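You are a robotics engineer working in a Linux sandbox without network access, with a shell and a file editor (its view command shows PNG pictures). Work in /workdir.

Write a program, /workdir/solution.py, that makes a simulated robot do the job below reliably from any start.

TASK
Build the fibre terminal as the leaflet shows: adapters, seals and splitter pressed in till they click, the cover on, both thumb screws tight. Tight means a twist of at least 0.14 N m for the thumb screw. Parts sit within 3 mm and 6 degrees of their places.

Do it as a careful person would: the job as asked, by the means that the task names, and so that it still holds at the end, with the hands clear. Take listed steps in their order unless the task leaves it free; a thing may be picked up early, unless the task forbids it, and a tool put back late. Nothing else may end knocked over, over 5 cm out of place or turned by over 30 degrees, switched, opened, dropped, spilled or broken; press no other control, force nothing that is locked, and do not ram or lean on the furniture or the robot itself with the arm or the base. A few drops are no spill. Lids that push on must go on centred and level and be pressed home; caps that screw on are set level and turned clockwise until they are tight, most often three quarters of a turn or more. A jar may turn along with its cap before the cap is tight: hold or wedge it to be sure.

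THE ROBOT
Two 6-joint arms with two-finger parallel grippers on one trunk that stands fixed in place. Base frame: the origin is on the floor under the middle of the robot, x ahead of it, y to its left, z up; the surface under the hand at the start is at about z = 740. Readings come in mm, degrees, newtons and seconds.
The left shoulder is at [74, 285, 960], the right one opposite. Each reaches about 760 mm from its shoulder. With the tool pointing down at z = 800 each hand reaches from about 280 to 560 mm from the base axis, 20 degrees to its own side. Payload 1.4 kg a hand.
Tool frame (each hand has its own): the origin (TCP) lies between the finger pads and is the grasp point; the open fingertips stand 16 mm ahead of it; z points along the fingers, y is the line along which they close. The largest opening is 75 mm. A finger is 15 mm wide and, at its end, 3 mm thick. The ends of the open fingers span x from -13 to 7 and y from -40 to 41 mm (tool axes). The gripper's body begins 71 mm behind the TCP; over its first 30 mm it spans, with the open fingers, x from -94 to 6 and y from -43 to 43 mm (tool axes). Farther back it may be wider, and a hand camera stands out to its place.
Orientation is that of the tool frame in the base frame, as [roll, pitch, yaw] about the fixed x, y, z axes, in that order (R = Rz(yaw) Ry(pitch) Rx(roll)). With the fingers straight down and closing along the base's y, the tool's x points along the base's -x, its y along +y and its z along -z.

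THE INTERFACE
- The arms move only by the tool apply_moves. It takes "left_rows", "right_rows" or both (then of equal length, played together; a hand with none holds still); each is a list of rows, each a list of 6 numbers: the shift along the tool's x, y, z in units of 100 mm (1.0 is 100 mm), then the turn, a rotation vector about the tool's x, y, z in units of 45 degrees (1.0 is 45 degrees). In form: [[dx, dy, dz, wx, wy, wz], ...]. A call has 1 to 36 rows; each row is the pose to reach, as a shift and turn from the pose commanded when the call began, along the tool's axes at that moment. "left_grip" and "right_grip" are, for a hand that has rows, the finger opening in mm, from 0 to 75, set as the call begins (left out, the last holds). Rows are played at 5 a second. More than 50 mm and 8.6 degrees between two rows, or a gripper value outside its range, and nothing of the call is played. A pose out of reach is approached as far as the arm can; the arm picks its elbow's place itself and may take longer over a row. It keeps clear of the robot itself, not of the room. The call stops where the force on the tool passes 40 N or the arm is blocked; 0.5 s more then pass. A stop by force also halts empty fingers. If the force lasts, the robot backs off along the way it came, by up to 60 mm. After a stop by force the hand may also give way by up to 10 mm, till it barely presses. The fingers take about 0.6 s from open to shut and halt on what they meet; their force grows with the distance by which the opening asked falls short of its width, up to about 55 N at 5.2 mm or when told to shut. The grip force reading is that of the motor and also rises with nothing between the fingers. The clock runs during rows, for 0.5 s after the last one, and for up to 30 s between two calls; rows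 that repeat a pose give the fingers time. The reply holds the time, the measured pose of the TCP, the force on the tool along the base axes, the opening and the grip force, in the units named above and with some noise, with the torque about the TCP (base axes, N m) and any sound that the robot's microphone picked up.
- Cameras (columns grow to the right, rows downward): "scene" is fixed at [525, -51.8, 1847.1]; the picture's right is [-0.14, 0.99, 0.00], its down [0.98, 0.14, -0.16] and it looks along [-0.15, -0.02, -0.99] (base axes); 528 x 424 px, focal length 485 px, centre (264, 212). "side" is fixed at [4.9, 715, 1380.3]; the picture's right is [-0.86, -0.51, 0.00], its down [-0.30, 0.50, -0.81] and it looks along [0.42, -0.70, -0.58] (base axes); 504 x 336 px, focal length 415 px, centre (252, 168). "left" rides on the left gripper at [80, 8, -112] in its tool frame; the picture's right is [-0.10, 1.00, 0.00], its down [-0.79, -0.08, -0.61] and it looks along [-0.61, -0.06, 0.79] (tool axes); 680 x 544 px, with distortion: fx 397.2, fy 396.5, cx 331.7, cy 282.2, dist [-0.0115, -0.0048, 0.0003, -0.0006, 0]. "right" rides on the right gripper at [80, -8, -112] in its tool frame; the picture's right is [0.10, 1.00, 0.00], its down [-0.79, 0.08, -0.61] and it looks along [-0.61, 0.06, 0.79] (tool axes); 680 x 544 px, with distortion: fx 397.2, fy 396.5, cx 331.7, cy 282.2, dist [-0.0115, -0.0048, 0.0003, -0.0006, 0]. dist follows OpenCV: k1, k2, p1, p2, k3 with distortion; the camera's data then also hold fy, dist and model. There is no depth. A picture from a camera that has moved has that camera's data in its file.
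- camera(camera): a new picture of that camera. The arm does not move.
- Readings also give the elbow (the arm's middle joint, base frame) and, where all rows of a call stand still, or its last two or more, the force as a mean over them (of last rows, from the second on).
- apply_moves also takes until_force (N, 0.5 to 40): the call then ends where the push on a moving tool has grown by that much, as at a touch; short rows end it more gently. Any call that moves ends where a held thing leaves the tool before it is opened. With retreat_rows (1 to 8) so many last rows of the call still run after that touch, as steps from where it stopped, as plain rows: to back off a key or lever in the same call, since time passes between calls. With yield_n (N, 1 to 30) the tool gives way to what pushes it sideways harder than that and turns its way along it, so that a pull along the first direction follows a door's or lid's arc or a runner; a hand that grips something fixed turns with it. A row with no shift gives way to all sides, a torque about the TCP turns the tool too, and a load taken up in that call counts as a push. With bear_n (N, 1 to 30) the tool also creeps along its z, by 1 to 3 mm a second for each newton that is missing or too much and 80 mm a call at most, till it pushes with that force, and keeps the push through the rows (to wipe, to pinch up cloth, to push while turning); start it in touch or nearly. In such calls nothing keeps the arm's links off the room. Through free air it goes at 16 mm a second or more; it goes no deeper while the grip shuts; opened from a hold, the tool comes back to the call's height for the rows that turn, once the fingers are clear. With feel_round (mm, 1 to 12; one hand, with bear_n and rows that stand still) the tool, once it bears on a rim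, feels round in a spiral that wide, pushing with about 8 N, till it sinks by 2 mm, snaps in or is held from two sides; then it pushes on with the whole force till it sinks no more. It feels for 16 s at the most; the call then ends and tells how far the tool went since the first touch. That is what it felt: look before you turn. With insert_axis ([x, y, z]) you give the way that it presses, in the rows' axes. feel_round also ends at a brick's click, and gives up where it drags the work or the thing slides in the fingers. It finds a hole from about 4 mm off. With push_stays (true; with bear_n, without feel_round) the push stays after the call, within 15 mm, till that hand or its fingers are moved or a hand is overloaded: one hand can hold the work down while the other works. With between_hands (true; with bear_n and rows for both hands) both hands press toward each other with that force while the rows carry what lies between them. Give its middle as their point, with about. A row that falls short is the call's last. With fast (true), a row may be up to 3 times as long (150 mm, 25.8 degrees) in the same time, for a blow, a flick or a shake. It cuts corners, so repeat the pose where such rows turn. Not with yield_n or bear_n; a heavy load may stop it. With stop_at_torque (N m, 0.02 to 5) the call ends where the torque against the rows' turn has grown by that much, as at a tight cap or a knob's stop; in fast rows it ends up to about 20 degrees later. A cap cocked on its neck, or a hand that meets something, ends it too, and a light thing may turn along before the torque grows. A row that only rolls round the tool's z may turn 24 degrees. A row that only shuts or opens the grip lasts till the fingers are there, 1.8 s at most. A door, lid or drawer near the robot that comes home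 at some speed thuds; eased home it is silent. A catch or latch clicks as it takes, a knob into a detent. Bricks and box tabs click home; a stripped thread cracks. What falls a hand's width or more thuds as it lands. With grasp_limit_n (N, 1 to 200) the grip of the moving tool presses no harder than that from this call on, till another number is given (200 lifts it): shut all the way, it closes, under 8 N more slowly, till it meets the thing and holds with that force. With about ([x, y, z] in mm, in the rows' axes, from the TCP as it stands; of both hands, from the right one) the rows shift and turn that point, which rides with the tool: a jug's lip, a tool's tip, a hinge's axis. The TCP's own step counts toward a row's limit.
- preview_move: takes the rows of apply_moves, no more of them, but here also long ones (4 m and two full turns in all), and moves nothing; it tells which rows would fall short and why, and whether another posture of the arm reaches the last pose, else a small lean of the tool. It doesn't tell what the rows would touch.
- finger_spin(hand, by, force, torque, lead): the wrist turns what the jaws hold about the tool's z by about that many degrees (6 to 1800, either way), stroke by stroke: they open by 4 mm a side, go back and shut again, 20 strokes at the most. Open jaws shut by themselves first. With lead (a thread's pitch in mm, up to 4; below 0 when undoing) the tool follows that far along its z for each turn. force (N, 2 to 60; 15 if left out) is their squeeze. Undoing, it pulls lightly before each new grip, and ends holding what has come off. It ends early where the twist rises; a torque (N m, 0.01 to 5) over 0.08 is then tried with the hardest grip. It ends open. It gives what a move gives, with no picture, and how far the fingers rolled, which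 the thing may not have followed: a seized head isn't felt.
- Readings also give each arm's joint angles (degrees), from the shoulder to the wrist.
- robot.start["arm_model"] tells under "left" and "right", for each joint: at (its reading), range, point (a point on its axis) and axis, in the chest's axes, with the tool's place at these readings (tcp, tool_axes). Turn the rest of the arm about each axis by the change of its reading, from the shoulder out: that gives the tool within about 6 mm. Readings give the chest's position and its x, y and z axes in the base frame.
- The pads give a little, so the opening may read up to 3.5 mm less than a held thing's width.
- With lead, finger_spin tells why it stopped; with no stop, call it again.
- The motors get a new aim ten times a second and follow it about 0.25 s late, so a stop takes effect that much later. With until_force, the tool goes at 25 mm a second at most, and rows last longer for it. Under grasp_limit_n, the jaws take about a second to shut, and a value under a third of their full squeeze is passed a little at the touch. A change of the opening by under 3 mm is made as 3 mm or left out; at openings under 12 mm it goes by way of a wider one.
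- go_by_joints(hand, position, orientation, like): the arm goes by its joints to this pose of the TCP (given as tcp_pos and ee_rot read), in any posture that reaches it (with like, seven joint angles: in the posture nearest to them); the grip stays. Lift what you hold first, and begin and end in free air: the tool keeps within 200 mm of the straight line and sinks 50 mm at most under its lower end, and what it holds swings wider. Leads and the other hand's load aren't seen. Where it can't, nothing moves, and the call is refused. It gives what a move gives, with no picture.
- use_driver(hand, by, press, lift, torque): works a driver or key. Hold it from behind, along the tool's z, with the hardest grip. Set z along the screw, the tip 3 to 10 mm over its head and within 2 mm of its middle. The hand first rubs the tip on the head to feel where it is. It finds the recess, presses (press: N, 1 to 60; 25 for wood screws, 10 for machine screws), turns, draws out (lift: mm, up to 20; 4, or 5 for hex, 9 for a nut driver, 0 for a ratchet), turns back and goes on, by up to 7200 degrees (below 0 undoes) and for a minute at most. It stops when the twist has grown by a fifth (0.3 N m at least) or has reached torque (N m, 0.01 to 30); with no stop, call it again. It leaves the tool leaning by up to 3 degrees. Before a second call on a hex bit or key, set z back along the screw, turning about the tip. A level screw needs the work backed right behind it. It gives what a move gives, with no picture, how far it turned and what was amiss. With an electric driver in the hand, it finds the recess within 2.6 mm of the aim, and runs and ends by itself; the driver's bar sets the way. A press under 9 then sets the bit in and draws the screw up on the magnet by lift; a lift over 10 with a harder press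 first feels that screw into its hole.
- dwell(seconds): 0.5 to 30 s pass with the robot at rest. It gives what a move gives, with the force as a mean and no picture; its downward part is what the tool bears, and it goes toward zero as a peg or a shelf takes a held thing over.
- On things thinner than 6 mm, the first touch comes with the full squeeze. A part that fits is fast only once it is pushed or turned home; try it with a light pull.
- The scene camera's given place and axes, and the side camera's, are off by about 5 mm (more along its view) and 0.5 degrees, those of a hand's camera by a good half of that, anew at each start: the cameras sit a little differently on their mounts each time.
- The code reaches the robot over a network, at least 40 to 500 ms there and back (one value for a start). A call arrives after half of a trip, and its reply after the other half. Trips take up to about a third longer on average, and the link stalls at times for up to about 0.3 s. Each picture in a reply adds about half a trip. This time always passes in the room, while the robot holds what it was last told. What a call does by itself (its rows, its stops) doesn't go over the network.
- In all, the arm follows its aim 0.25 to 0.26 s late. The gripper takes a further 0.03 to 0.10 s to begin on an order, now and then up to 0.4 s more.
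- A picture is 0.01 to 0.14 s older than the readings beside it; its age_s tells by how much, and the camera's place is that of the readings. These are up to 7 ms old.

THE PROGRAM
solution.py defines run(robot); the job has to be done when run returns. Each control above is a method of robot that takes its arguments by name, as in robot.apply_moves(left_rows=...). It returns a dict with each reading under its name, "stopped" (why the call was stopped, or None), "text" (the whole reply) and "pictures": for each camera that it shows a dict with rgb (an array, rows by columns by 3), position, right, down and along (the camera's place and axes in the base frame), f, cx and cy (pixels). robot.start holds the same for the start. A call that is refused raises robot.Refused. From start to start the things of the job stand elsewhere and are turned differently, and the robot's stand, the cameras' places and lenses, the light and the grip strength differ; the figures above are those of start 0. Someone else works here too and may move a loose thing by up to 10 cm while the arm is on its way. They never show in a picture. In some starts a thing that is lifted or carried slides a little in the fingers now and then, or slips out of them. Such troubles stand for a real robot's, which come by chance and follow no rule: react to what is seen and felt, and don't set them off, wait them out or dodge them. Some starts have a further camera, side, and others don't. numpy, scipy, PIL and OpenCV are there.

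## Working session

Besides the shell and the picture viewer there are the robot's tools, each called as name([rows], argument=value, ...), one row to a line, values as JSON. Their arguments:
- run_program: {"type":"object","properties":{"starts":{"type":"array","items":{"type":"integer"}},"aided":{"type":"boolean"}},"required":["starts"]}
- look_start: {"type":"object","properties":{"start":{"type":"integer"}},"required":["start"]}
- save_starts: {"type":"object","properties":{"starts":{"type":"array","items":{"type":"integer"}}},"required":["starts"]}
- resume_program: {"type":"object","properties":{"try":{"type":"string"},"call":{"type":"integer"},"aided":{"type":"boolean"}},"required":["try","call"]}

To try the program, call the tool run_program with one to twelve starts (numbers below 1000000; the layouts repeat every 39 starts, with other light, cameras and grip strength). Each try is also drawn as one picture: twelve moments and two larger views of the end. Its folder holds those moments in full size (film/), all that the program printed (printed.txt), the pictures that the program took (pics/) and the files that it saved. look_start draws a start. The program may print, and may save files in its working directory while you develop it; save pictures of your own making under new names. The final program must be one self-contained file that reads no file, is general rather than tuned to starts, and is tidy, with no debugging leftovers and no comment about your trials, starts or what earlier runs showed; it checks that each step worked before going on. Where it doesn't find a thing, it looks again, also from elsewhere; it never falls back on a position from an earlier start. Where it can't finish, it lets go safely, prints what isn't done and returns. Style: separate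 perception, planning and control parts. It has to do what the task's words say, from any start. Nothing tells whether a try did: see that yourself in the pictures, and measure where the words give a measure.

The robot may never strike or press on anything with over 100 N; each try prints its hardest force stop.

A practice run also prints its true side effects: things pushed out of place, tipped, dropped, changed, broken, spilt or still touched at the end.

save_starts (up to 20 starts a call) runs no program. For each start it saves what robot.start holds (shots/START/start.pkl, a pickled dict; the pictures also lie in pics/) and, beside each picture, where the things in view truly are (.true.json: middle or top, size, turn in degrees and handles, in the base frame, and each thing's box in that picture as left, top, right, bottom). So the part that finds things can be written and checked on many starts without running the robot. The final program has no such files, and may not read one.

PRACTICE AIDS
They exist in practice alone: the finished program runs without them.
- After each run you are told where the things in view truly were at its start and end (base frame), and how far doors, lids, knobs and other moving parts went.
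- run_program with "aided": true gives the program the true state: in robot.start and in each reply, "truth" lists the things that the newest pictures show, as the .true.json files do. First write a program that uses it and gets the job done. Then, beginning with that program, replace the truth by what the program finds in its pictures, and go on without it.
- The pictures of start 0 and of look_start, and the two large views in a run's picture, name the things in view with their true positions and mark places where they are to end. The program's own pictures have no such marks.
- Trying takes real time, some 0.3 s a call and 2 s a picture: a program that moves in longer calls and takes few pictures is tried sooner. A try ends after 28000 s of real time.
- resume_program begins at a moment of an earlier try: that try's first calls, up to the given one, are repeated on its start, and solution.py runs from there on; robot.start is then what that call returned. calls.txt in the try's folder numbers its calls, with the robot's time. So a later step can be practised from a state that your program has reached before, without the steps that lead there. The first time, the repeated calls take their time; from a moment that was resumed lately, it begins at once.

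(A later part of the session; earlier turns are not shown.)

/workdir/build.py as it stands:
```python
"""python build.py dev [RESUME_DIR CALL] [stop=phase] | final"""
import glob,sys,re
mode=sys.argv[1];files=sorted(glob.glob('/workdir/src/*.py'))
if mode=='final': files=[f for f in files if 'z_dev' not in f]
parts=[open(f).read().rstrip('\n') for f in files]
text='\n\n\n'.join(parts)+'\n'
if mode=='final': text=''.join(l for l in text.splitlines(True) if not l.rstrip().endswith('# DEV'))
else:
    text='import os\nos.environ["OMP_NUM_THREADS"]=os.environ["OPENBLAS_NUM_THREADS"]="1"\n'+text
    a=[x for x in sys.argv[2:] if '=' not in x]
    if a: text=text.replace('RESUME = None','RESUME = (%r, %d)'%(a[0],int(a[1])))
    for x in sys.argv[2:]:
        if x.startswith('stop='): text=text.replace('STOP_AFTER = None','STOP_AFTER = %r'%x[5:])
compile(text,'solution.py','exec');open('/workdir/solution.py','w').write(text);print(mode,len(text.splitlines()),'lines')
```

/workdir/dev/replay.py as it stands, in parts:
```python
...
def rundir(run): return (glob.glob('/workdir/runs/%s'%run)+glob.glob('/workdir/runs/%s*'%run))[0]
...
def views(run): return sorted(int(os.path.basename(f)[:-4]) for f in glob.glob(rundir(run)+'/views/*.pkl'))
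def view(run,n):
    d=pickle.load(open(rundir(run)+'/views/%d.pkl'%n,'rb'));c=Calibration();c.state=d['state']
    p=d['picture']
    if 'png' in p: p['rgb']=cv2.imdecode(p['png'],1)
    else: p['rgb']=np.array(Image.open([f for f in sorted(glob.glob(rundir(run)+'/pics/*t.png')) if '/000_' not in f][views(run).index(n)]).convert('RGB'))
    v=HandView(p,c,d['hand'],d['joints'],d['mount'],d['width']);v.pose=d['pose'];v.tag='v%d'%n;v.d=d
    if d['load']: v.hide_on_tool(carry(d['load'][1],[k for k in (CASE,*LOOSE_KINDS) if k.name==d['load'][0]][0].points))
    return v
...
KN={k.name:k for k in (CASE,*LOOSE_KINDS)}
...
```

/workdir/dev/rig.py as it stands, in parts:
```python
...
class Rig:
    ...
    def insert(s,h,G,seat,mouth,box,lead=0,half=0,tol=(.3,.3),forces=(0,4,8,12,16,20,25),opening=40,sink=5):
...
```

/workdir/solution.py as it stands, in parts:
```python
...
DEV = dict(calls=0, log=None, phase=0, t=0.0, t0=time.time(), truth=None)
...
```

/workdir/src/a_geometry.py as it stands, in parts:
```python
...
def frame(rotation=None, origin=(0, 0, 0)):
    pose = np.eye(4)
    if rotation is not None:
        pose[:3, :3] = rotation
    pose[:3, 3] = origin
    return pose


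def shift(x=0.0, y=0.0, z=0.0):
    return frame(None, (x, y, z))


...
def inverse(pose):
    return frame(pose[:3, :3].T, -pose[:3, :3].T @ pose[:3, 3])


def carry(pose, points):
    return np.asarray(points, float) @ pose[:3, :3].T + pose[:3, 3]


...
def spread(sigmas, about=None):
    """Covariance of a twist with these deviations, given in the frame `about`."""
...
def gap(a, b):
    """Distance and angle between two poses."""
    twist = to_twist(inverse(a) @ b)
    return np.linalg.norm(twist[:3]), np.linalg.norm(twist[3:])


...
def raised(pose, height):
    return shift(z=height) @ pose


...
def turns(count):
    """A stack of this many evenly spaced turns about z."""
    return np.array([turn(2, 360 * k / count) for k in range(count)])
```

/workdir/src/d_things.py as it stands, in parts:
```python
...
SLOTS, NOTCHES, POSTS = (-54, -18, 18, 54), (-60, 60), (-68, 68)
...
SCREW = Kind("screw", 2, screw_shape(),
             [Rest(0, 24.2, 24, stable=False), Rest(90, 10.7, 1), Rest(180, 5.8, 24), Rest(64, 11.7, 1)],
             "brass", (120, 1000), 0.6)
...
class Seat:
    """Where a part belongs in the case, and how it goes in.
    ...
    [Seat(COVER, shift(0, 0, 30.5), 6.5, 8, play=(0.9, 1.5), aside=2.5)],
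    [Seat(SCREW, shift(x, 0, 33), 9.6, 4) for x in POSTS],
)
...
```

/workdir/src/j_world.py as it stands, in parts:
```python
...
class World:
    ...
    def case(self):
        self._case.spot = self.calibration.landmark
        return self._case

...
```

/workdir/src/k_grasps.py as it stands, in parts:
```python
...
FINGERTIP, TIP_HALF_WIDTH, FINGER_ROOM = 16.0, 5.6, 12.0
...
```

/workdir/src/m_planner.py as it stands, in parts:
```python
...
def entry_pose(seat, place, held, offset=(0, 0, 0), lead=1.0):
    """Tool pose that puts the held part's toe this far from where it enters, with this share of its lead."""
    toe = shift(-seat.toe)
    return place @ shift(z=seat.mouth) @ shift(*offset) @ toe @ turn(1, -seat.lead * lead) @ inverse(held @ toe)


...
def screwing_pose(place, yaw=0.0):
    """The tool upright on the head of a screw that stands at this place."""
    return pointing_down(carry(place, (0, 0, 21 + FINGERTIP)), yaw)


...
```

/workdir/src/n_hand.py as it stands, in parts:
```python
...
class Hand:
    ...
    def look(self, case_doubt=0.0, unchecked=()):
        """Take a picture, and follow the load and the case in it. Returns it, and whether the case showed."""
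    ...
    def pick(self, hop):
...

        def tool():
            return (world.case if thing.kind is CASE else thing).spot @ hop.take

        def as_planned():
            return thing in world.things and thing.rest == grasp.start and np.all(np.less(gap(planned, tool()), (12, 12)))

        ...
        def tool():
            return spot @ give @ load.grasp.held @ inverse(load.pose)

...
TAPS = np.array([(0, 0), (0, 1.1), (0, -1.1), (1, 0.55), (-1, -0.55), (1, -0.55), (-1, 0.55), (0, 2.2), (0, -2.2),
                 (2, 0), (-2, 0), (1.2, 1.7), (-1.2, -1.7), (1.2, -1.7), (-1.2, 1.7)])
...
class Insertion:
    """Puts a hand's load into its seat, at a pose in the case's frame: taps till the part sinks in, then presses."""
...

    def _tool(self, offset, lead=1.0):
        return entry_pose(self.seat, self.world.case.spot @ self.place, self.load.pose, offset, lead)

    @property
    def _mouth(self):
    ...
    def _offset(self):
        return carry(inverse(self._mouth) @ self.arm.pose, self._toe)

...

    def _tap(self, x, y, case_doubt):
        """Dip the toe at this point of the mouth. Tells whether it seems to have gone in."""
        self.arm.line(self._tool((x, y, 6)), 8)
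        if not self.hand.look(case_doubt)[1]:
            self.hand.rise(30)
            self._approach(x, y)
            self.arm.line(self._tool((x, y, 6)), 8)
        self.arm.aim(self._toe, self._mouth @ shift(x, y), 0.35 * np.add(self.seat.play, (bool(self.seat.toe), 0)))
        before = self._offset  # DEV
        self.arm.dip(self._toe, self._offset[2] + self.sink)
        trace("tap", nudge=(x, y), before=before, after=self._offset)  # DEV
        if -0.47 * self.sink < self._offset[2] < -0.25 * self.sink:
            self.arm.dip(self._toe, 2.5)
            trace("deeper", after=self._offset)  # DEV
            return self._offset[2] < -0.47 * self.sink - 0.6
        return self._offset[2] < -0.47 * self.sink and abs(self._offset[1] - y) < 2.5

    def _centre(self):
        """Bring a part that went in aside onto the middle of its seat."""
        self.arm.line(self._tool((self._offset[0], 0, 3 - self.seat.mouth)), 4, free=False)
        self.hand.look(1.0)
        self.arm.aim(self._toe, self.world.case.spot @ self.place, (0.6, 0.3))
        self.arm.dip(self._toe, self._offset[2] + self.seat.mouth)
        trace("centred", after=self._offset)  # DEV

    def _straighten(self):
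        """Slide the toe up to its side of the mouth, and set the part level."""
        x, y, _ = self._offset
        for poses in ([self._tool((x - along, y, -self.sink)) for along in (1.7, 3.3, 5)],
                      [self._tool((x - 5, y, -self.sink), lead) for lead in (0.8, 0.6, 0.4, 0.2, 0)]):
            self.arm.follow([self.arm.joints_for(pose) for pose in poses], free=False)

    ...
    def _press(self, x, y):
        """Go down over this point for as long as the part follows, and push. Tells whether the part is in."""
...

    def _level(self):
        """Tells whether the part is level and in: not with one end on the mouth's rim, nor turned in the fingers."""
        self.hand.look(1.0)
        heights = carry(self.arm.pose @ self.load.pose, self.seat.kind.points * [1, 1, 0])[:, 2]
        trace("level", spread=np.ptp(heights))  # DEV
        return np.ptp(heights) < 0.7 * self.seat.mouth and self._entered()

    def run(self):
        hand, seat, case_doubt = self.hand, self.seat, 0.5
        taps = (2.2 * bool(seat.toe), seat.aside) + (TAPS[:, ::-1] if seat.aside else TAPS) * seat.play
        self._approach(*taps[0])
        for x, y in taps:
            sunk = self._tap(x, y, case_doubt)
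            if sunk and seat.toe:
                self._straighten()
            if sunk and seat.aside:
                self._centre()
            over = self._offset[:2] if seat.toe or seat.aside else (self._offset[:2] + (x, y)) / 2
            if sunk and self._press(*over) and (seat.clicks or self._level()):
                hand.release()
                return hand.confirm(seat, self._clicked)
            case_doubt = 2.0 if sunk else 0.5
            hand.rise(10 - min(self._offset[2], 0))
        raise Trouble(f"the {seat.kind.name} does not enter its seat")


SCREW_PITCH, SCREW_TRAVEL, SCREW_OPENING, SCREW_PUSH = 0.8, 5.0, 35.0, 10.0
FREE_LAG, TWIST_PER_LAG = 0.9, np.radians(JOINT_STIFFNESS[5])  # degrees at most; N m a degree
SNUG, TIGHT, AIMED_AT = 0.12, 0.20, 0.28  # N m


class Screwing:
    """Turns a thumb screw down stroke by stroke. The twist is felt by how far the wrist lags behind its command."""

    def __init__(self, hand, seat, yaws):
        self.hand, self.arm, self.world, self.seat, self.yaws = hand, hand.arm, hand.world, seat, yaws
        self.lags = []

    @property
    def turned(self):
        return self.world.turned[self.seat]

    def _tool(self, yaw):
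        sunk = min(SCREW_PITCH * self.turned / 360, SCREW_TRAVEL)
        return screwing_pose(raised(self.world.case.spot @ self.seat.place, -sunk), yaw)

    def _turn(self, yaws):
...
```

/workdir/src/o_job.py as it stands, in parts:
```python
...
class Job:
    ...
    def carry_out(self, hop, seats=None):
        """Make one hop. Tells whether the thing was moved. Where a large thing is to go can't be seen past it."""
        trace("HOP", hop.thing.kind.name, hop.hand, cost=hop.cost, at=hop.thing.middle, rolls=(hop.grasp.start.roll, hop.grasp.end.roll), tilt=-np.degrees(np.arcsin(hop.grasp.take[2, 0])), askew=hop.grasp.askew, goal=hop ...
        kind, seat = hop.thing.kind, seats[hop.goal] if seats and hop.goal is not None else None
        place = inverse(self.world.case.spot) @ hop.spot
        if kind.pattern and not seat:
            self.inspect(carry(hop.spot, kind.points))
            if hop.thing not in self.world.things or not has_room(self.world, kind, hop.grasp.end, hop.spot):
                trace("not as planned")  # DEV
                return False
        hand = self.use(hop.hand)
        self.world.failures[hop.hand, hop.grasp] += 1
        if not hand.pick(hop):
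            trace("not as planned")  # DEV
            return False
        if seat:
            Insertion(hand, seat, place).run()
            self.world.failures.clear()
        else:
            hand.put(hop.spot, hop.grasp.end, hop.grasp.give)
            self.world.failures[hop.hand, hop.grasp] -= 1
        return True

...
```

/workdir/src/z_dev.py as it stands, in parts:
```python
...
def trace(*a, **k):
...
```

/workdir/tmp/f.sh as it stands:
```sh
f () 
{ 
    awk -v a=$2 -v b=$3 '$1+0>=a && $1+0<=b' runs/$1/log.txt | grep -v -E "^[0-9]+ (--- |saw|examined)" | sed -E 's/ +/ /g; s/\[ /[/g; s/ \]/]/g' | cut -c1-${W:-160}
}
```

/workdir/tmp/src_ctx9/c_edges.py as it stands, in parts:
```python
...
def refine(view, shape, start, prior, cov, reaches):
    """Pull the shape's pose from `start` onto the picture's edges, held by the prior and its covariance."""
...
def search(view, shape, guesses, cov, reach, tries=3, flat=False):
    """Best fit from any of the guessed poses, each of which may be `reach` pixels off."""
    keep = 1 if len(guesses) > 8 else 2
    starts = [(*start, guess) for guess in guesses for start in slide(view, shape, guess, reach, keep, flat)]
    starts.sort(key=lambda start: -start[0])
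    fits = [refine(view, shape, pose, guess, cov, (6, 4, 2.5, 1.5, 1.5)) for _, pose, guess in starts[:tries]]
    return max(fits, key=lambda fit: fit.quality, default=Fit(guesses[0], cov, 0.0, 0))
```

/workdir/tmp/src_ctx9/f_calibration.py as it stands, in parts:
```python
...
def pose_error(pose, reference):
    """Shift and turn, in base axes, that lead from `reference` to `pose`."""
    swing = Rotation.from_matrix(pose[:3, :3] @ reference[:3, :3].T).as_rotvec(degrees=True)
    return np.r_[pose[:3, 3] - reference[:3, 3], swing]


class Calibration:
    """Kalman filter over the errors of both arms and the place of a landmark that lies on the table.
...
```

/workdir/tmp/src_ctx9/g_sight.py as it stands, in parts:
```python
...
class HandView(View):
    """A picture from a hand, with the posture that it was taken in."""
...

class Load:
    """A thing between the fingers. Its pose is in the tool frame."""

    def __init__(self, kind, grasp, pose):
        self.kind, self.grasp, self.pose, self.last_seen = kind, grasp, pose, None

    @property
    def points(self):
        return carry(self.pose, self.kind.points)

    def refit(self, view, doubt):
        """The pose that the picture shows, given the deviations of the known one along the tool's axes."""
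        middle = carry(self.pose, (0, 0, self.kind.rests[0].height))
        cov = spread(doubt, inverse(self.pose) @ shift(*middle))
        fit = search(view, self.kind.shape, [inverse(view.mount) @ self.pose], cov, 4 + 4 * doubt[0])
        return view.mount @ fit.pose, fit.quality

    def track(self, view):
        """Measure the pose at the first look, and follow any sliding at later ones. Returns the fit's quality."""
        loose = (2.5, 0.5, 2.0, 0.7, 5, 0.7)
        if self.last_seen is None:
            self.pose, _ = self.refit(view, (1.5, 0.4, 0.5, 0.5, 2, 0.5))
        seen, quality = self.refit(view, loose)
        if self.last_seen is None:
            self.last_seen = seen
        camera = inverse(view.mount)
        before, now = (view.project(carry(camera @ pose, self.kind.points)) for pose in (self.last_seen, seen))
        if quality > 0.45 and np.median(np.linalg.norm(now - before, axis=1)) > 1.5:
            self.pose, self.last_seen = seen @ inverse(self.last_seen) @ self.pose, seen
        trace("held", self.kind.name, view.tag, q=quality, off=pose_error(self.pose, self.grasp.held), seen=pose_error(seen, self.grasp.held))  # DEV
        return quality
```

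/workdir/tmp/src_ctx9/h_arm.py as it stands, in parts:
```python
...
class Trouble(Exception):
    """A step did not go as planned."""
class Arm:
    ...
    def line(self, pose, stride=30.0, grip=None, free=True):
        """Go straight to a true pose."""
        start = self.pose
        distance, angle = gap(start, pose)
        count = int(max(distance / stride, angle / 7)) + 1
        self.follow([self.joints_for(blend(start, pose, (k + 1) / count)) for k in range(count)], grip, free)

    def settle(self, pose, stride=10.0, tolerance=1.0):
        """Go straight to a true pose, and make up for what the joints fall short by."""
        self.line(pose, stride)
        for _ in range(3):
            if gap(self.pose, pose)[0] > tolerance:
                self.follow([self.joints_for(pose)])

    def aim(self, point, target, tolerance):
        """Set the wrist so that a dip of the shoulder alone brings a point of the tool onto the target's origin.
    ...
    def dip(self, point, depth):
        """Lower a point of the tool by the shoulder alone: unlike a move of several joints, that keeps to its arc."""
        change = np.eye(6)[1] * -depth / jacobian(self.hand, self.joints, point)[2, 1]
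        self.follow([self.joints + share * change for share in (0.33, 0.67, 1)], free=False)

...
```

```bash
cd /workdir; python - <<'E'
def sub(f,a,b,n=1):
    s=open(f).read(); assert s.count(a)>=1,(f,a); open(f,'w').write(s.replace(a,b,n))
s=open('src/g_sight.py').read();i=s.index('class Load:')
s=s[:i]+'''class Load:
    """A thing between the fingers. Its pose is in the tool frame."""

    def __init__(self, kind, grasp, pose):
        self.kind, self.grasp, self.pose, self.measured = kind, grasp, pose, False

    @property
    def points(self):
        return carry(self.pose, self.kind.points)

    @property
    def crooked(self):
        """Whether it has turned between the fingers by more than the hand should make up for."""
        return gap(self.pose, self.grasp.held)[1] > 16

    def _refit(self, view, doubt):
        """The pose that the picture shows and its quality, given the deviations along the tool's axes."""
        middle = carry(self.pose, (0, 0, self.kind.rests[0].height))
        cov = spread(doubt, inverse(self.pose) @ shift(*middle))
        fit = search(view, self.kind.shape, [inverse(view.mount) @ self.pose], cov, 4 + 4 * doubt[0])
        return view.mount @ fit.pose, fit.quality

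    def track(self, view):
        """Measure the pose at the first look. Later it is changed only where another one fits clearly better."""
        if not self.measured:
            self.pose, self.measured = self._refit(view, (1.5, 0.4, 0.5, 0.5, 2, 0.5))[0], True
        known = inverse(view.mount) @ self.pose
        unmoved = refine(view, self.kind.shape, known, known, spread([0.01] * 6), (1.5,)).quality
        seen, quality = self._refit(view, (2.5, 0.5, 2.0, 0.7, 5, 0.7))
        if quality > max(unmoved + 0.15, 0.45):
            self.pose = seen
        trace("held", self.kind.name, view.tag, q=quality, unmoved=unmoved, off=pose_error(self.pose, self.grasp.held), seen=pose_error(seen, self.grasp.held))  # DEV
'''
open('src/g_sight.py','w').write(s)
sub('src/n_hand.py','''        def tool():
            return spot @ give @ load.grasp.held @ inverse(load.pose)
''','''        def tool():
            if load.crooked:
                return raised(spot @ give, max(-carry(give, load.points)[:, 2].min(), 0))
            return spot @ give @ load.grasp.held @ inverse(load.pose)
''')
sub('src/n_hand.py','''    def _tool(self, offset, lead=1.0):
        return entry_pose(''','''    def _tool(self, offset, lead=1.0):
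        if self.load.crooked:
            raise Trouble(f"the {self.seat.kind.name} has turned between the fingers")
        return entry_pose(''')
sub('src/n_hand.py','''        self.arm.aim(self._toe, self._mouth @ shift(x, y), 0.35 * np.add(self.seat.play, (bool(self.seat.toe), 0)))
        before = self._offset  # DEV
        self.arm.dip(self._toe, self._offset[2] + self.sink)
        trace("tap", nudge=(x, y), before=before, after=self._offset)  # DEV
''','''        self._dip(x, y)
        trace("tap", nudge=(x, y), after=self._offset)  # DEV
''')
sub('src/n_hand.py','''    def _tap(self, x, y, case_doubt):
        """Dip the toe at this point of the mouth. Tells whether it seems to have gone in."""''','''    def _dip(self, x, y):
        self.arm.aim(self._toe, self._mouth @ shift(x, y), 0.35 * np.add(self.seat.play, (bool(self.seat.toe), 0)))
        self.arm.dip(self._toe, self._offset[2] + self.sink)

    def _tap(self, x, y, case_doubt):
        """Dip the toe at this point of the mouth. Tells whether it seems to have gone in."""''')
sub('src/n_hand.py','''            if sunk and seat.toe:
                self._straighten()
            if sunk and seat.aside:
                self._centre()
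            over = self._offset[:2] if seat.toe or seat.aside else (self._offset[:2] + (x, y)) / 2
            if sunk and self._press(*over) and (seat.clicks or self._level()):
''','''            if sunk and self._go_home(x, y) and (seat.clicks or self._level()):
''')
sub('src/n_hand.py','''    def _level(self):
''','''    def _go_home(self, x, y):
        """Bring in a part that has sunk at this point of the mouth. Tells whether it went."""
        if self.seat.toe:
            self._straighten()
        if self.seat.aside:
            self._centre()
        return self._press(*self._offset[:2])

    def _level(self):
''')
sub('src/n_hand.py','''does not enter its seat")

''','''does not enter its seat")


class Threading(Insertion):
    """A screw goes straight down through the cover. Where it then misses the post's hole, it slides the cover along."""

    def __init__(self, hand, seat, place):
        super().__init__(hand, seat, place)
        self.sink = 6.0

    def _dip(self, x, y):
        self.arm.settle(self._tool((x, y, 2)), tolerance=0.6)
        self.arm.line(self._tool((x, y, -self.sink)), 3, free=False)

    def _go_home(self, x, y):
        for point in (x, y) + np.r_[TAPS[:1], 1.6 * turns(6)[:, :2, 0], 3.2 * turns(9)[:, :2, 0]]:
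            self.arm.line(self._tool((*point, -3.8)), 2, free=False)
            if self._press(*point):
                return True
            self.arm.line(self._tool((*point, -3.8)), free=False)
        return False

''')
sub('src/n_hand.py',"self.arm.aim(self._toe, self.world.case.spot @ self.place, (0.6, 0.3))","self.arm.aim(self._toe, self.world.case.spot @ self.place @ shift(0, -0.15 * self.seat.aside), (0.6, 0.3))")
sub('src/o_job.py',"Insertion(hand, seat, place).run()","(Threading if kind is SCREW else Insertion)(hand, seat, place).run()")
sub('src/d_things.py',"[Seat(SCREW, shift(x, 0, 33), 9.6, 4) for x in POSTS]","[Seat(SCREW, shift(x, 0, 32), 10, 4) for x in POSTS]")
sub('src/m_planner.py',"(0, 0, 21 + FINGERTIP)","(0, 0, 22 + FINGERTIP)")
E
grep -n "twins\|place = " src/o_job.py src/m_planner.py | head -20; cat > tmp/c4.py <<'E'
import sys; sys.path.insert(0,'/workdir/dev')
from replay import *
import re
class G: pass
for run in sys.argv[1:]:
    load=None;prev=None;cnt=0
    starts=[int(l.split()[0]) for l in open(rundir(run)+'/log.txt') if ' gripped ' in l]
    for n in views(run):
        d=pickle.load(open(rundir(run)+'/views/%d.pkl'%n,'rb'))
        if not d['load'] or 'png' not in d['picture']: continue
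        g=max(s for s in starts if s<n)
        if g!=prev: load=Load(KN[d['load'][0]],G(),d['load'][1]);load.grasp.held=d['load'][1];prev=g
        p=d['picture'];p['rgb']=cv2.imdecode(p['png'],1);v=HandView(p,Calibration(),d['hand'],d['joints'],d['mount'],d['width']);v.pose=d['pose']
        first=not load.measured;load.measured=True;before=load.pose;L=[]
        offline.trace=lambda *a,**k:L.append(k)
        load.track(v);cnt+=1
        if load.pose is not before: print(run,n,load.kind.name,'first'*first,'q %.2f unmoved %.2f'%(L[0]['q'],L[0]['unmoved']),pose_error(load.pose,before).round(1))
    print(run,cnt,'looks',flush=True)
E
(python tmp/c4.py 035_start3 034_start3 034_start5 > tmp/o1.txt &  python tmp/c4.py 034_start6 034_start18 034_start25 033_start1 > tmp/o2.txt; wait); cat tmp/o1.txt tmp/o2.txt
```

```text
src/o_job.py:131:        place = inverse(self.world.case.spot) @ hop.spot
src/m_planner.py:98:        spots = self.thing.spot @ turns(self.thing.rest.twins)
src/m_planner.py:143:                alike = cost.reshape(-1, grasp.start.twins, YAWS // grasp.start.twins).min(1)
src/m_planner.py:144:                from_spot[grasp.start] = np.minimum(from_spot[grasp.start], np.tile(alike, grasp.start.twins).ravel())
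src/m_planner.py:152:        twins = turns(self.thing.kind.rests[0].twins)
src/m_planner.py:153:        hop = self.next_hop(np.concatenate([landmark @ seat.place @ twins for seat in seats]),
src/m_planner.py:154:                            [seat for seat in seats for _ in twins], later)
src/m_planner.py:155:        return hop if hop is None or hop.goal is None else replace(hop, goal=hop.goal // len(twins))
src/m_planner.py:192:    plans, place = [], world.case.spot @ seat.place
src/m_planner.py:220:        twins = turns(min(seat.kind.rests[0].twins, 8))
src/m_planner.py:221:        tools = [(seat.place @ twin @ grasp.give, grasp.cost) for twin in twins for grasp in GRASPS[seat.kind]
035_start3 690 screw first q 0.79 unmoved 0.62 [-0.4 -0.1  0.5 -0.1  0.6 -0.1]
035_start3 862 screw  q 0.91 unmoved 0.75 [-3.8  0.2  0.6  0.  -7.2  0. ]
035_start3 1043 screw first q 0.94 unmoved 0.15 [-1.4 -0.1 -0.1  0.  -1.5  0. ]
035_start3 1552 screw first q 0.77 unmoved 0.48 [ 0.4  0.   0.1 -0.   0.  -0. ]
035_start3 1615 screw first q 0.96 unmoved 0.36 [ 0.6 -0.2  0.2  0.   0.2  0. ]
035_start3 1790 screw first q 0.87 unmoved 0.31 [-0.5 -0.2  0.1  0.   0.5  0.1]
035_start3 133 looks
034_start3 76 case first q 0.71 unmoved 0.44 [-0.1 -0.1  1.   0.1  0.1 -0.1]
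034_start3 99 adapter first q 0.73 unmoved 0.29 [-0.5 -0.2 -0.2 -0.2  0.3 -0.3]
034_start3 134 adapter  q 0.75 unmoved 0.59 [-1.4  0.   1.4  0.2 -1.3  0.2]
034_start3 197 adapter first q 0.78 unmoved 0.17 [ 1.5 -0.2  0.4  0.2 -0.4 -0.2]
034_start3 214 adapter first q 0.89 unmoved 0.18 [-1.9 -0.1  0.2 -0.2  0.2 -0.3]
034_start3 256 adapter first q 0.81 unmoved 0.51 [-0.1 -0.2 -0.5 -0.2  0.4 -0. ]
034_start3 286 seal first q 0.88 unmoved 0.59 [ 0.2 -0.1 -0.2  0.1  1.7 -0.1]
034_start3 339 seal first q 0.80 unmoved 0.51 [ 0.8 -0.1 -0.1 -0.1  1.9  0.2]
034_start3 390 capsule first q 0.96 unmoved 0.64 [ 0.  -0.  -0.8 -0.1 -0.1  0. ]
034_start3 421 spool first q 0.98 unmoved 0.15 [-0.4 -0.2 -0.7  0.6  0.  -0.4]
034_start3 441 spool first q 0.99 unmoved 0.78 [-0.  -0.   0.5  0.1  0.3  0. ]
034_start3 508 deck first q 0.74 unmoved 0.55 [-0.1 -0.4  0.4  0.3 -0.8  0.2]
034_start3 542 cover first q 0.78 unmoved 0.53 [-0.1  0.4 -0.2  0.2  0.5  0.2]
034_start3 583 screw  q 0.95 unmoved 0.73 [ 0.7 -0.  -2.2  0.  -1.7  0. ]
034_start3 627 screw first q 0.98 unmoved 0.31 [ 1.  -0.1 -1.6 -0.  -1.5 -0. ]
034_start3 59 looks
034_start5 79 seal first q 0.83 unmoved 0.40 [ 0.7 -0.2 -1.3  0.2  2.  -0.3]
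034_start5 94 screw first q 0.90 unmoved 0.58 [ 0.3 -0.2 -1.2  0.  -0.1  0.1]
034_start5 115 splitter first q 0.96 unmoved 0.47 [-1.  -0.   0.1 -0.2  0.1 -0.3]
034_start5 160 adapter first q 0.86 unmoved 0.15 [-1.  -0.2 -0.3 -0.1 -0.1 -0.4]
034_start5 267 adapter first q 0.87 unmoved 0.24 [-0.9 -0.   0.  -0.5  0.5  0.1]
034_start5 311 adapter first q 0.90 unmoved 0.44 [-0.7  0.   0.3 -0.1  0.2 -0.4]
034_start5 366 seal first q 0.94 unmoved 0.64 [-0.4  0.   0.1 -0.4  2.9 -0.5]
034_start5 429 seal first q 0.80 unmoved 0.64 [ 0.5 -0.2  0.1 -0.1  2.  -0. ]
034_start5 449 seal first q 0.91 unmoved 0.58 [-2.  -0.1  0.6  0.2 -4.6  0.3]
034_start5 539 capsule first q 0.94 unmoved 0.54 [ 0.8 -0.  -0.1  0.   0.3 -0. ]
034_start5 580 spool first q 0.83 unmoved 0.25 [-0.7 -0.1 -1.9  0.1 -0.3 -0.1]
034_start5 597 spool first q 0.99 unmoved 0.52 [ 0.3 -0.1  0.4 -0.2  0.2 -0. ]
034_start5 626 splitter first q 0.95 unmoved 0.71 [-0.7 -0.   0.4 -0.1  0.  -0.2]
034_start5 669 deck first q 0.79 unmoved 0.53 [ 0.2 -0.1  0.1  0.3 -0.3  0. ]
034_start5 704 cover first q 0.85 unmoved 0.60 [ 0.7  0.2 -0.1 -0.2 -0.1  0.1]
034_start5 769 screw first q 0.92 unmoved 0.49 [ 0.7 -0.  -1.5 -0.  -1.8 -0. ]
034_start5 812 screw first q 0.90 unmoved 0.73 [ 0.4 -0.1 -1.3  0.  -1.6  0. ]
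034_start5 73 looks
034_start6 53 adapter first q 0.71 unmoved 0.13 [-1.  -0.2 -0.7 -0.3 -0.   0.1]
034_start6 72 spool first q 0.99 unmoved 0.17 [ 0.8 -0.   0.2 -0.1  0.2 -0. ]
034_start6 88 splitter first q 0.97 unmoved 0.61 [-0.6 -0.  -0.2 -0.1  0.1  0.1]
034_start6 173 adapter first q 0.88 unmoved 0.68 [ 0.5 -0.1 -0.3 -0.5  0.  -0.2]
034_start6 225 adapter first q 0.86 unmoved 0.68 [-0.3 -0.1  1.  -0.2  0.6 -0.3]
034_start6 319 seal first q 0.86 unmoved 0.46 [ 0.5 -0.2 -0.6  0.4  2.5 -0.5]
034_start6 385 seal first q 0.97 unmoved 0.77 [ 0.  -0.1  0.4  0.   1.1  0.1]
034_start6 406 seal first q 0.89 unmoved 0.65 [ 0.6 -0.1 -0.7 -0.1  2.1  0.4]
034_start6 472 capsule first q 0.94 unmoved 0.33 [-0.1  0.  -0.7  0.1  0.5  0. ]
034_start6 534 splitter first q 0.97 unmoved 0.75 [-0.1 -0.   0.5 -0.2  0.  -0.2]
034_start6 577 deck first q 0.82 unmoved 0.48 [ 0.2  0.3  0.2 -0.3  0.1  0.3]
034_start6 600 deck first q 0.86 unmoved 0.66 [ 0.1 -0.1  0.3 -0.2  0.1 -0.1]
034_start6 638 cover first q 0.86 unmoved 0.41 [ 0.6  0.2  0.1 -0.4 -0.7  0.3]
034_start6 676 cover  q 0.86 unmoved 0.70 [-0.4 -0.1  0.1  0.1 -0.3 -0.1]
034_start6 714 screw first q 0.95 unmoved 0.65 [ 0.4 -0.1 -1.1 -0.  -1.3 -0. ]
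034_start6 748 screw  q 0.77 unmoved 0.62 [-0.2 -0.1  0.7 -0.  -0.2 -0.1]
034_start6 762 screw first q 0.93 unmoved 0.43 [ 0.8 -0.1 -1.5  0.  -1.5  0. ]
034_start6 68 looks
034_start18 53 adapter first q 0.84 unmoved 0.56 [-0.5 -0.   0.5 -0.3  1.6 -0.2]
034_start18 86 adapter first q 0.88 unmoved 0.62 [-0.6  0.   1.4 -0.1 -0.3 -0.2]
034_start18 194 seal first q 0.99 unmoved 0.13 [-1.4 -0.1  0.6  0.1  0.  -0.1]
034_start18 249 seal first q 0.91 unmoved 0.52 [ 0.4  0.   0.4  0.1  4.2 -0.1]
034_start18 319 capsule first q 0.92 unmoved 0.69 [-0.1 -0.1 -0.5  0.5 -0.   0. ]
034_start18 447 deck first q 0.86 unmoved 0.71 [ 0.2  0.1 -0.4 -0.2  0.6 -0.1]
034_start18 484 cover first q 0.82 unmoved 0.44 [ 0.5  0.3  0.4 -0.   0.  -0.1]
034_start18 532 screw first q 0.88 unmoved 0.52 [ 0.4  0.  -1.1  0.  -1.7  0. ]
034_start18 563 screw first q 0.76 unmoved 0.43 [ 0.9 -0.4 -0.8 -0.1  0.3 -0.3]
034_start18 596 screw  q 0.95 unmoved 0.80 [ 0.4 -0.1 -2.   0.  -1.9  0. ]
034_start18 57 looks
034_start25 56 splitter first q 0.96 unmoved 0.71 [-0.7  0.   0.3  0.1 -0.3  0.3]
034_start25 74 screw first q 0.87 unmoved 0.57 [-0.4 -0.  -0.5  0.   1.  -0.1]
034_start25 130 adapter first q 0.86 unmoved 0.71 [-0.   0.   0.5 -0.5  0.3 -0.1]
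034_start25 172 adapter first q 0.85 unmoved 0.50 [-1.  -0.1  0.9 -0.2  0.4 -0.1]
034_start25 214 adapter  q 0.75 unmoved 0.59 [-0.1  0.1 -0.3 -0.1  0.4 -0.1]
034_start25 326 seal first q 0.87 unmoved 0.68 [ 0.2 -0.   0.3 -0.2  2.4  0.3]
034_start25 446 capsule first q 0.95 unmoved 0.22 [-1.4  0.1 -1.4  0.   0.3 -0. ]
034_start25 520 spool first q 0.99 unmoved 0.17 [-0.7 -0.  -0.3  0.2  0.2 -0.1]
034_start25 544 spool first q 0.98 unmoved 0.27 [ 0.4  0.1 -2.5 -0.3  0.   0. ]
034_start25 572 splitter first q 0.95 unmoved 0.58 [-1.1  0.1  0.4 -0.1 -0.2  0.1]
034_start25 612 deck first q 0.85 unmoved 0.61 [ 0.1  0.2  0.2 -0.3 -0.1  0.1]
034_start25 635 deck first q 0.86 unmoved 0.54 [-0.8  0.1 -0.5 -0.4  0.3 -0.2]
034_start25 673 cover first q 0.65 unmoved 0.21 [-1.4 -0.  -0.2  0.  -0.   0. ]
034_start25 693 cover first q 0.81 unmoved 0.61 [ 2.4  0.   0.5  0.1  0.5 -0. ]
034_start25 766 screw first q 0.96 unmoved 0.59 [ 0.4 -0.1 -2.2 -0.  -1.2 -0. ]
034_start25 800 screw first q 0.90 unmoved 0.74 [ 0.   0.3  0.7 -0.   0.7 -0.2]
034_start25 823 screw first q 0.93 unmoved 0.14 [ 1.2  0.1 -1.7 -0.1 -1.8 -0.1]
034_start25 77 looks
033_start1 89 adapter first q 0.81 unmoved 0.47 [-1.7 -0.   2.2 -0.   0.8 -0.3]
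033_start1 123 adapter first q 0.82 unmoved 0.32 [-1.4  0.2  1.2 -0.2  0.5 -0.3]
033_start1 158 adapter first q 0.85 unmoved 0.26 [-0.5  0.   2.2 -0.3  0.8  0. ]
033_start1 240 seal first q 0.89 unmoved 0.69 [-2.1  0.3  1.  -1.  -4.2 -0.6]
033_start1 242 seal  q 0.89 unmoved 0.72 [-0.7  0.   0.4 -0.3 -2.2  0.3]
033_start1 274 seal first q 0.79 unmoved 0.63 [ 0.8 -0.1 -0.7 -0.1  2.6  0.2]
033_start1 364 capsule first q 0.82 unmoved 0.41 [-1.   0.1  0.6  0.1 -0.2  0. ]
033_start1 396 spool first q 0.92 unmoved 0.75 [-0.5  0.   0.2 -0.1 -0.2 -0. ]
033_start1 458 deck first q 0.85 unmoved 0.66 [-0.5  0.  -0.2  0.1 -0.1 -0.1]
033_start1 460 deck  q 0.80 unmoved 0.21 [ 1.7  0.2  7.  -0.3 -0.1  0.1]
033_start1 493 cover first q 0.85 unmoved 0.69 [-0.4  0.1  0.3 -0.  -0.5  0.2]
033_start1 520 cover first q 0.81 unmoved 0.40 [ 0.2  0.4 -0.7 -0.6  0.2  0.1]
033_start1 522 cover  q 0.70 unmoved 0.18 [ 0.9 -0.1  2.4  0.3  0.1 -0.1]
033_start1 558 cover first q 0.81 unmoved 0.56 [ 0.3  0.3  0.4 -0.3 -0.1  0.2]
033_start1 566 cover  q 0.80 unmoved 0.13 [-0.6 -0.1  3.4  0.1 -1.2 -0. ]
033_start1 583 cover first q 0.81 unmoved 0.65 [-0.1  0.1  0.1 -0.2 -0.2  0. ]
033_start1 589 cover  q 0.84 unmoved 0.16 [-1.6 -0.   6.6  0.1 -2.7  0.1]
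033_start1 607 cover  q 0.81 unmoved 0.62 [-0.1  0.2  0.3 -0.  -0.2 -0.2]
033_start1 627 cover first q 0.82 unmoved 0.67 [-0.2  0.1 -0.1 -0.2 -0.2 -0. ]
033_start1 650 cover first q 0.84 unmoved 0.54 [-0.4  0.3  0.4 -0.2 -0.2  0.3]
033_start1 652 cover  q 0.81 unmoved 0.12 [ 0.9  0.1  3.   0.1 -0.6 -0.2]
033_start1 67 looks
```

```bash
cd /workdir; sed -i 's/first=not load.measured;load.measured=True;before=load.pose;L=\[\]/first=not load.measured;L=[]\n        if first: load.pose=load._refit(v,(1.5, 0.4, 0.5, 0.5, 2, 0.5))[0];load.measured=True\n        before=load.pose/' tmp/c4.py; (python tmp/c4.py 035_start3 034_start3 034_start5 > tmp/o1.txt &  python tmp/c4.py 034_start6 034_start18 034_start25 033_start1 > tmp/o2.txt; wait); cat tmp/o1.txt tmp/o2.txt | head -40
```

```text
035_start3 133 looks
034_start3 583 screw  q 0.95 unmoved 0.79 [ 0.8 -0.  -1.6  0.  -0.9  0. ]
034_start3 59 looks
034_start5 73 looks
034_start6 68 looks
034_start18 534 screw  q 0.97 unmoved 0.81 [ 0.8 -0.  -1.9 -0.  -1.1 -0. ]
034_start18 57 looks
034_start25 77 looks
033_start1 460 deck  q 0.80 unmoved 0.21 [ 1.7  0.2  6.9 -0.3 -0.1  0.1]
033_start1 522 cover  q 0.70 unmoved 0.17 [ 0.9 -0.1  2.4  0.2  0.1 -0.1]
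033_start1 566 cover  q 0.80 unmoved 0.13 [-0.6 -0.1  3.4  0.1 -1.2 -0. ]
033_start1 589 cover  q 0.84 unmoved 0.16 [-1.6 -0.   6.6  0.1 -2.7  0.1]
033_start1 652 cover  q 0.81 unmoved 0.12 [ 0.8  0.1  3.   0.1 -0.6 -0.2]
033_start1 67 looks
```

```bash
cd /workdir; python build.py dev 034_start3 653
```

```text
dev 2796 lines
```

resume_program(try="034_start3", call=653, aided=true)

```text
start 3: the program ran to its end; ended at 1609 s after 359 calls; force stops 0; side effects: none; picture: runs/036_start3/film.png
truly, at the start (base frame, mm): terminal case middle [481.0, 90.0, 758.0], turned 81.0 degrees; slack spool middle [659.0, -356.0, 749.0], turned 42.0 degrees; desiccant capsule middle [316.0, -305.0, 749.0], turned 21.0 degrees; splice deck middle [345.0, 443.0, 746.0], turned 99.0 degrees; terminal cover middle [525.0, 329.0, 757.0], turned -93.0 degrees; flanged adapter middle [297.0, 147.0, 745.0], turned 110.0 degrees; flanged adapter middle [627.0, -40.0, 745.0], turned -175.0 degrees; flanged adapter middle [615.0, -187.0, 745.0], turned 86.0 degrees; flanged adapter middle [469.0, -224.0, 745.0], turned 44.0 degrees; cable seal middle [621.0, 32.0, 746.0], turned -35.0 degrees; cable seal middle [514.0, -176.0, 746.0], turned -55.0 degrees; splitter cassette middle [476.0, -325.0, 748.0], turned 160.0 degrees; thumb screw middle [397.0, -70.0, 750.0], turned 93.0 degrees; thumb screw middle [366.0, 262.0, 750.0], turned -172.0 degrees; screw holder middle [330.0, 60.0, 749.0], turned -90.0 degrees
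truly, at the end (base frame, mm): terminal case middle [375.0, -105.0, 758.0], turned 60.0 degrees; slack spool middle [375.0, -133.0, 753.0], turned 103.0 degrees; desiccant capsule middle [404.0, -82.0, 753.0], turned 81.0 degrees; splice deck middle [375.0, -105.0, 769.0], turned 60.0 degrees; terminal cover middle [374.0, -104.0, 787.0], turned 60.0 degrees; flanged adapter middle [404.0, -184.0, 772.0], turned 60.0 degrees; flanged adapter middle [440.0, -122.0, 772.0], turned -120.0 degrees; flanged adapter middle [422.0, -153.0, 772.0], turned -120.0 degrees; flanged adapter middle [458.0, -91.0, 772.0], turned 60.0 degrees; cable seal middle [286.0, -122.0, 768.0], turned -120.0 degrees; cable seal middle [346.0, -19.0, 768.0], turned -120.0 degrees; splitter cassette middle [344.0, -87.0, 752.0], turned -120.0 degrees; thumb screw middle [341.0, -164.0, 783.0], turned -24.0 degrees; thumb screw middle [409.0, -46.0, 783.0], turned -52.0 degrees; screw holder middle [330.0, 60.0, 749.0], turned -90.0 degrees
The terminal is built.
```

```bash
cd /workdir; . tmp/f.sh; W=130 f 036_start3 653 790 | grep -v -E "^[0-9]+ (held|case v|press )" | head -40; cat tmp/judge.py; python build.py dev
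```

```text
653 === PHASE assemble
677 HOP screw right cost=0.42 at=[346.44 -177.03 792.83] rolls=[64 0] tilt=19.0 askew=False goal=0 to=[341.88 -158.72]
686 gripped screw width=20.7 due=21.5 off=[-0.11 -0.09 -0.09 -0.01 0.1 0.18]
699 tap nudge=[0. 0.] after=[-1.14 0.04 -5.17]
703 pressed offset=[-0.22 -1.46 4.59] clicked=False entered=False
708 pressed offset=[0.08 -1.59 4.64] clicked=False entered=False
714 pressed offset=[-1.17 1.35 0.3] clicked=False entered=True
715 level spread=0.14
718 in seat screw q=0.95 n=72 off=[0.23 0.02 -0.76 2.08 -0.4 -0.] top=-0.38
718 SCREW right yaws=[141.22 -93.78]
731 stroke firm=False turned=0 twists=[0. 0.02 -0.03 0. -0.01] lag=0.46 width=19.9
743 stroke firm=False turned=232.5 twists=[0.04 -0. 0.03 0.04 -0.06] lag=0.46 width=20.7
754 stroke firm=False turned=465.0 twists=[0. 0.02 0.01 -0. -0.01] lag=0.48 width=20.3
766 stroke firm=False turned=697.5 twists=[0.01 0.03 -0.02 0.01 -0.02] lag=0.48 width=20.7
780 stroke firm=False turned=930.0 twists=[0. -0.02 0.03 0.01 -0.04] lag=0.48 width=20.7
"""judge.py RUNPREFIX : per start, calls, troubles, taps"""
import sys,glob,re,collections
for d in sorted(glob.glob('/workdir/runs/%s*'%sys.argv[1]),key=lambda d:int(d.split('t')[-1])):
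    L=open(d+'/log.txt').read().splitlines();taps=[];kind=None
    for l in L:
        if ' HOP ' in l:
            kind=l.split()[2];taps.append([kind[:3],0 if 'goal=None' not in l or kind=='case' else -1])
        if ' tap ' in l: taps[-1][1]+=1
        if 'not as planned' in l: taps[-1][1]='x'
    last=[l for l in L if 'checkpoint' in l][-1]
    print(d.split('/')[-1],last.replace('--- checkpoint ',''),'|',' '.join('%s%s'%(k,'>' if n==-1 else n) for k,n in taps))
    for l in L:
        if re.search('TROUBLE|CRASH|re-placed|heard=(?!snap|None)',l): print('    ',l[:150])
    print('     tight:',[re.search(r'turned=(\S+).*?([-\d.]+) *\] lag',l).groups() for l in L if 'firm=True' in l])
dev 2796 lines
```

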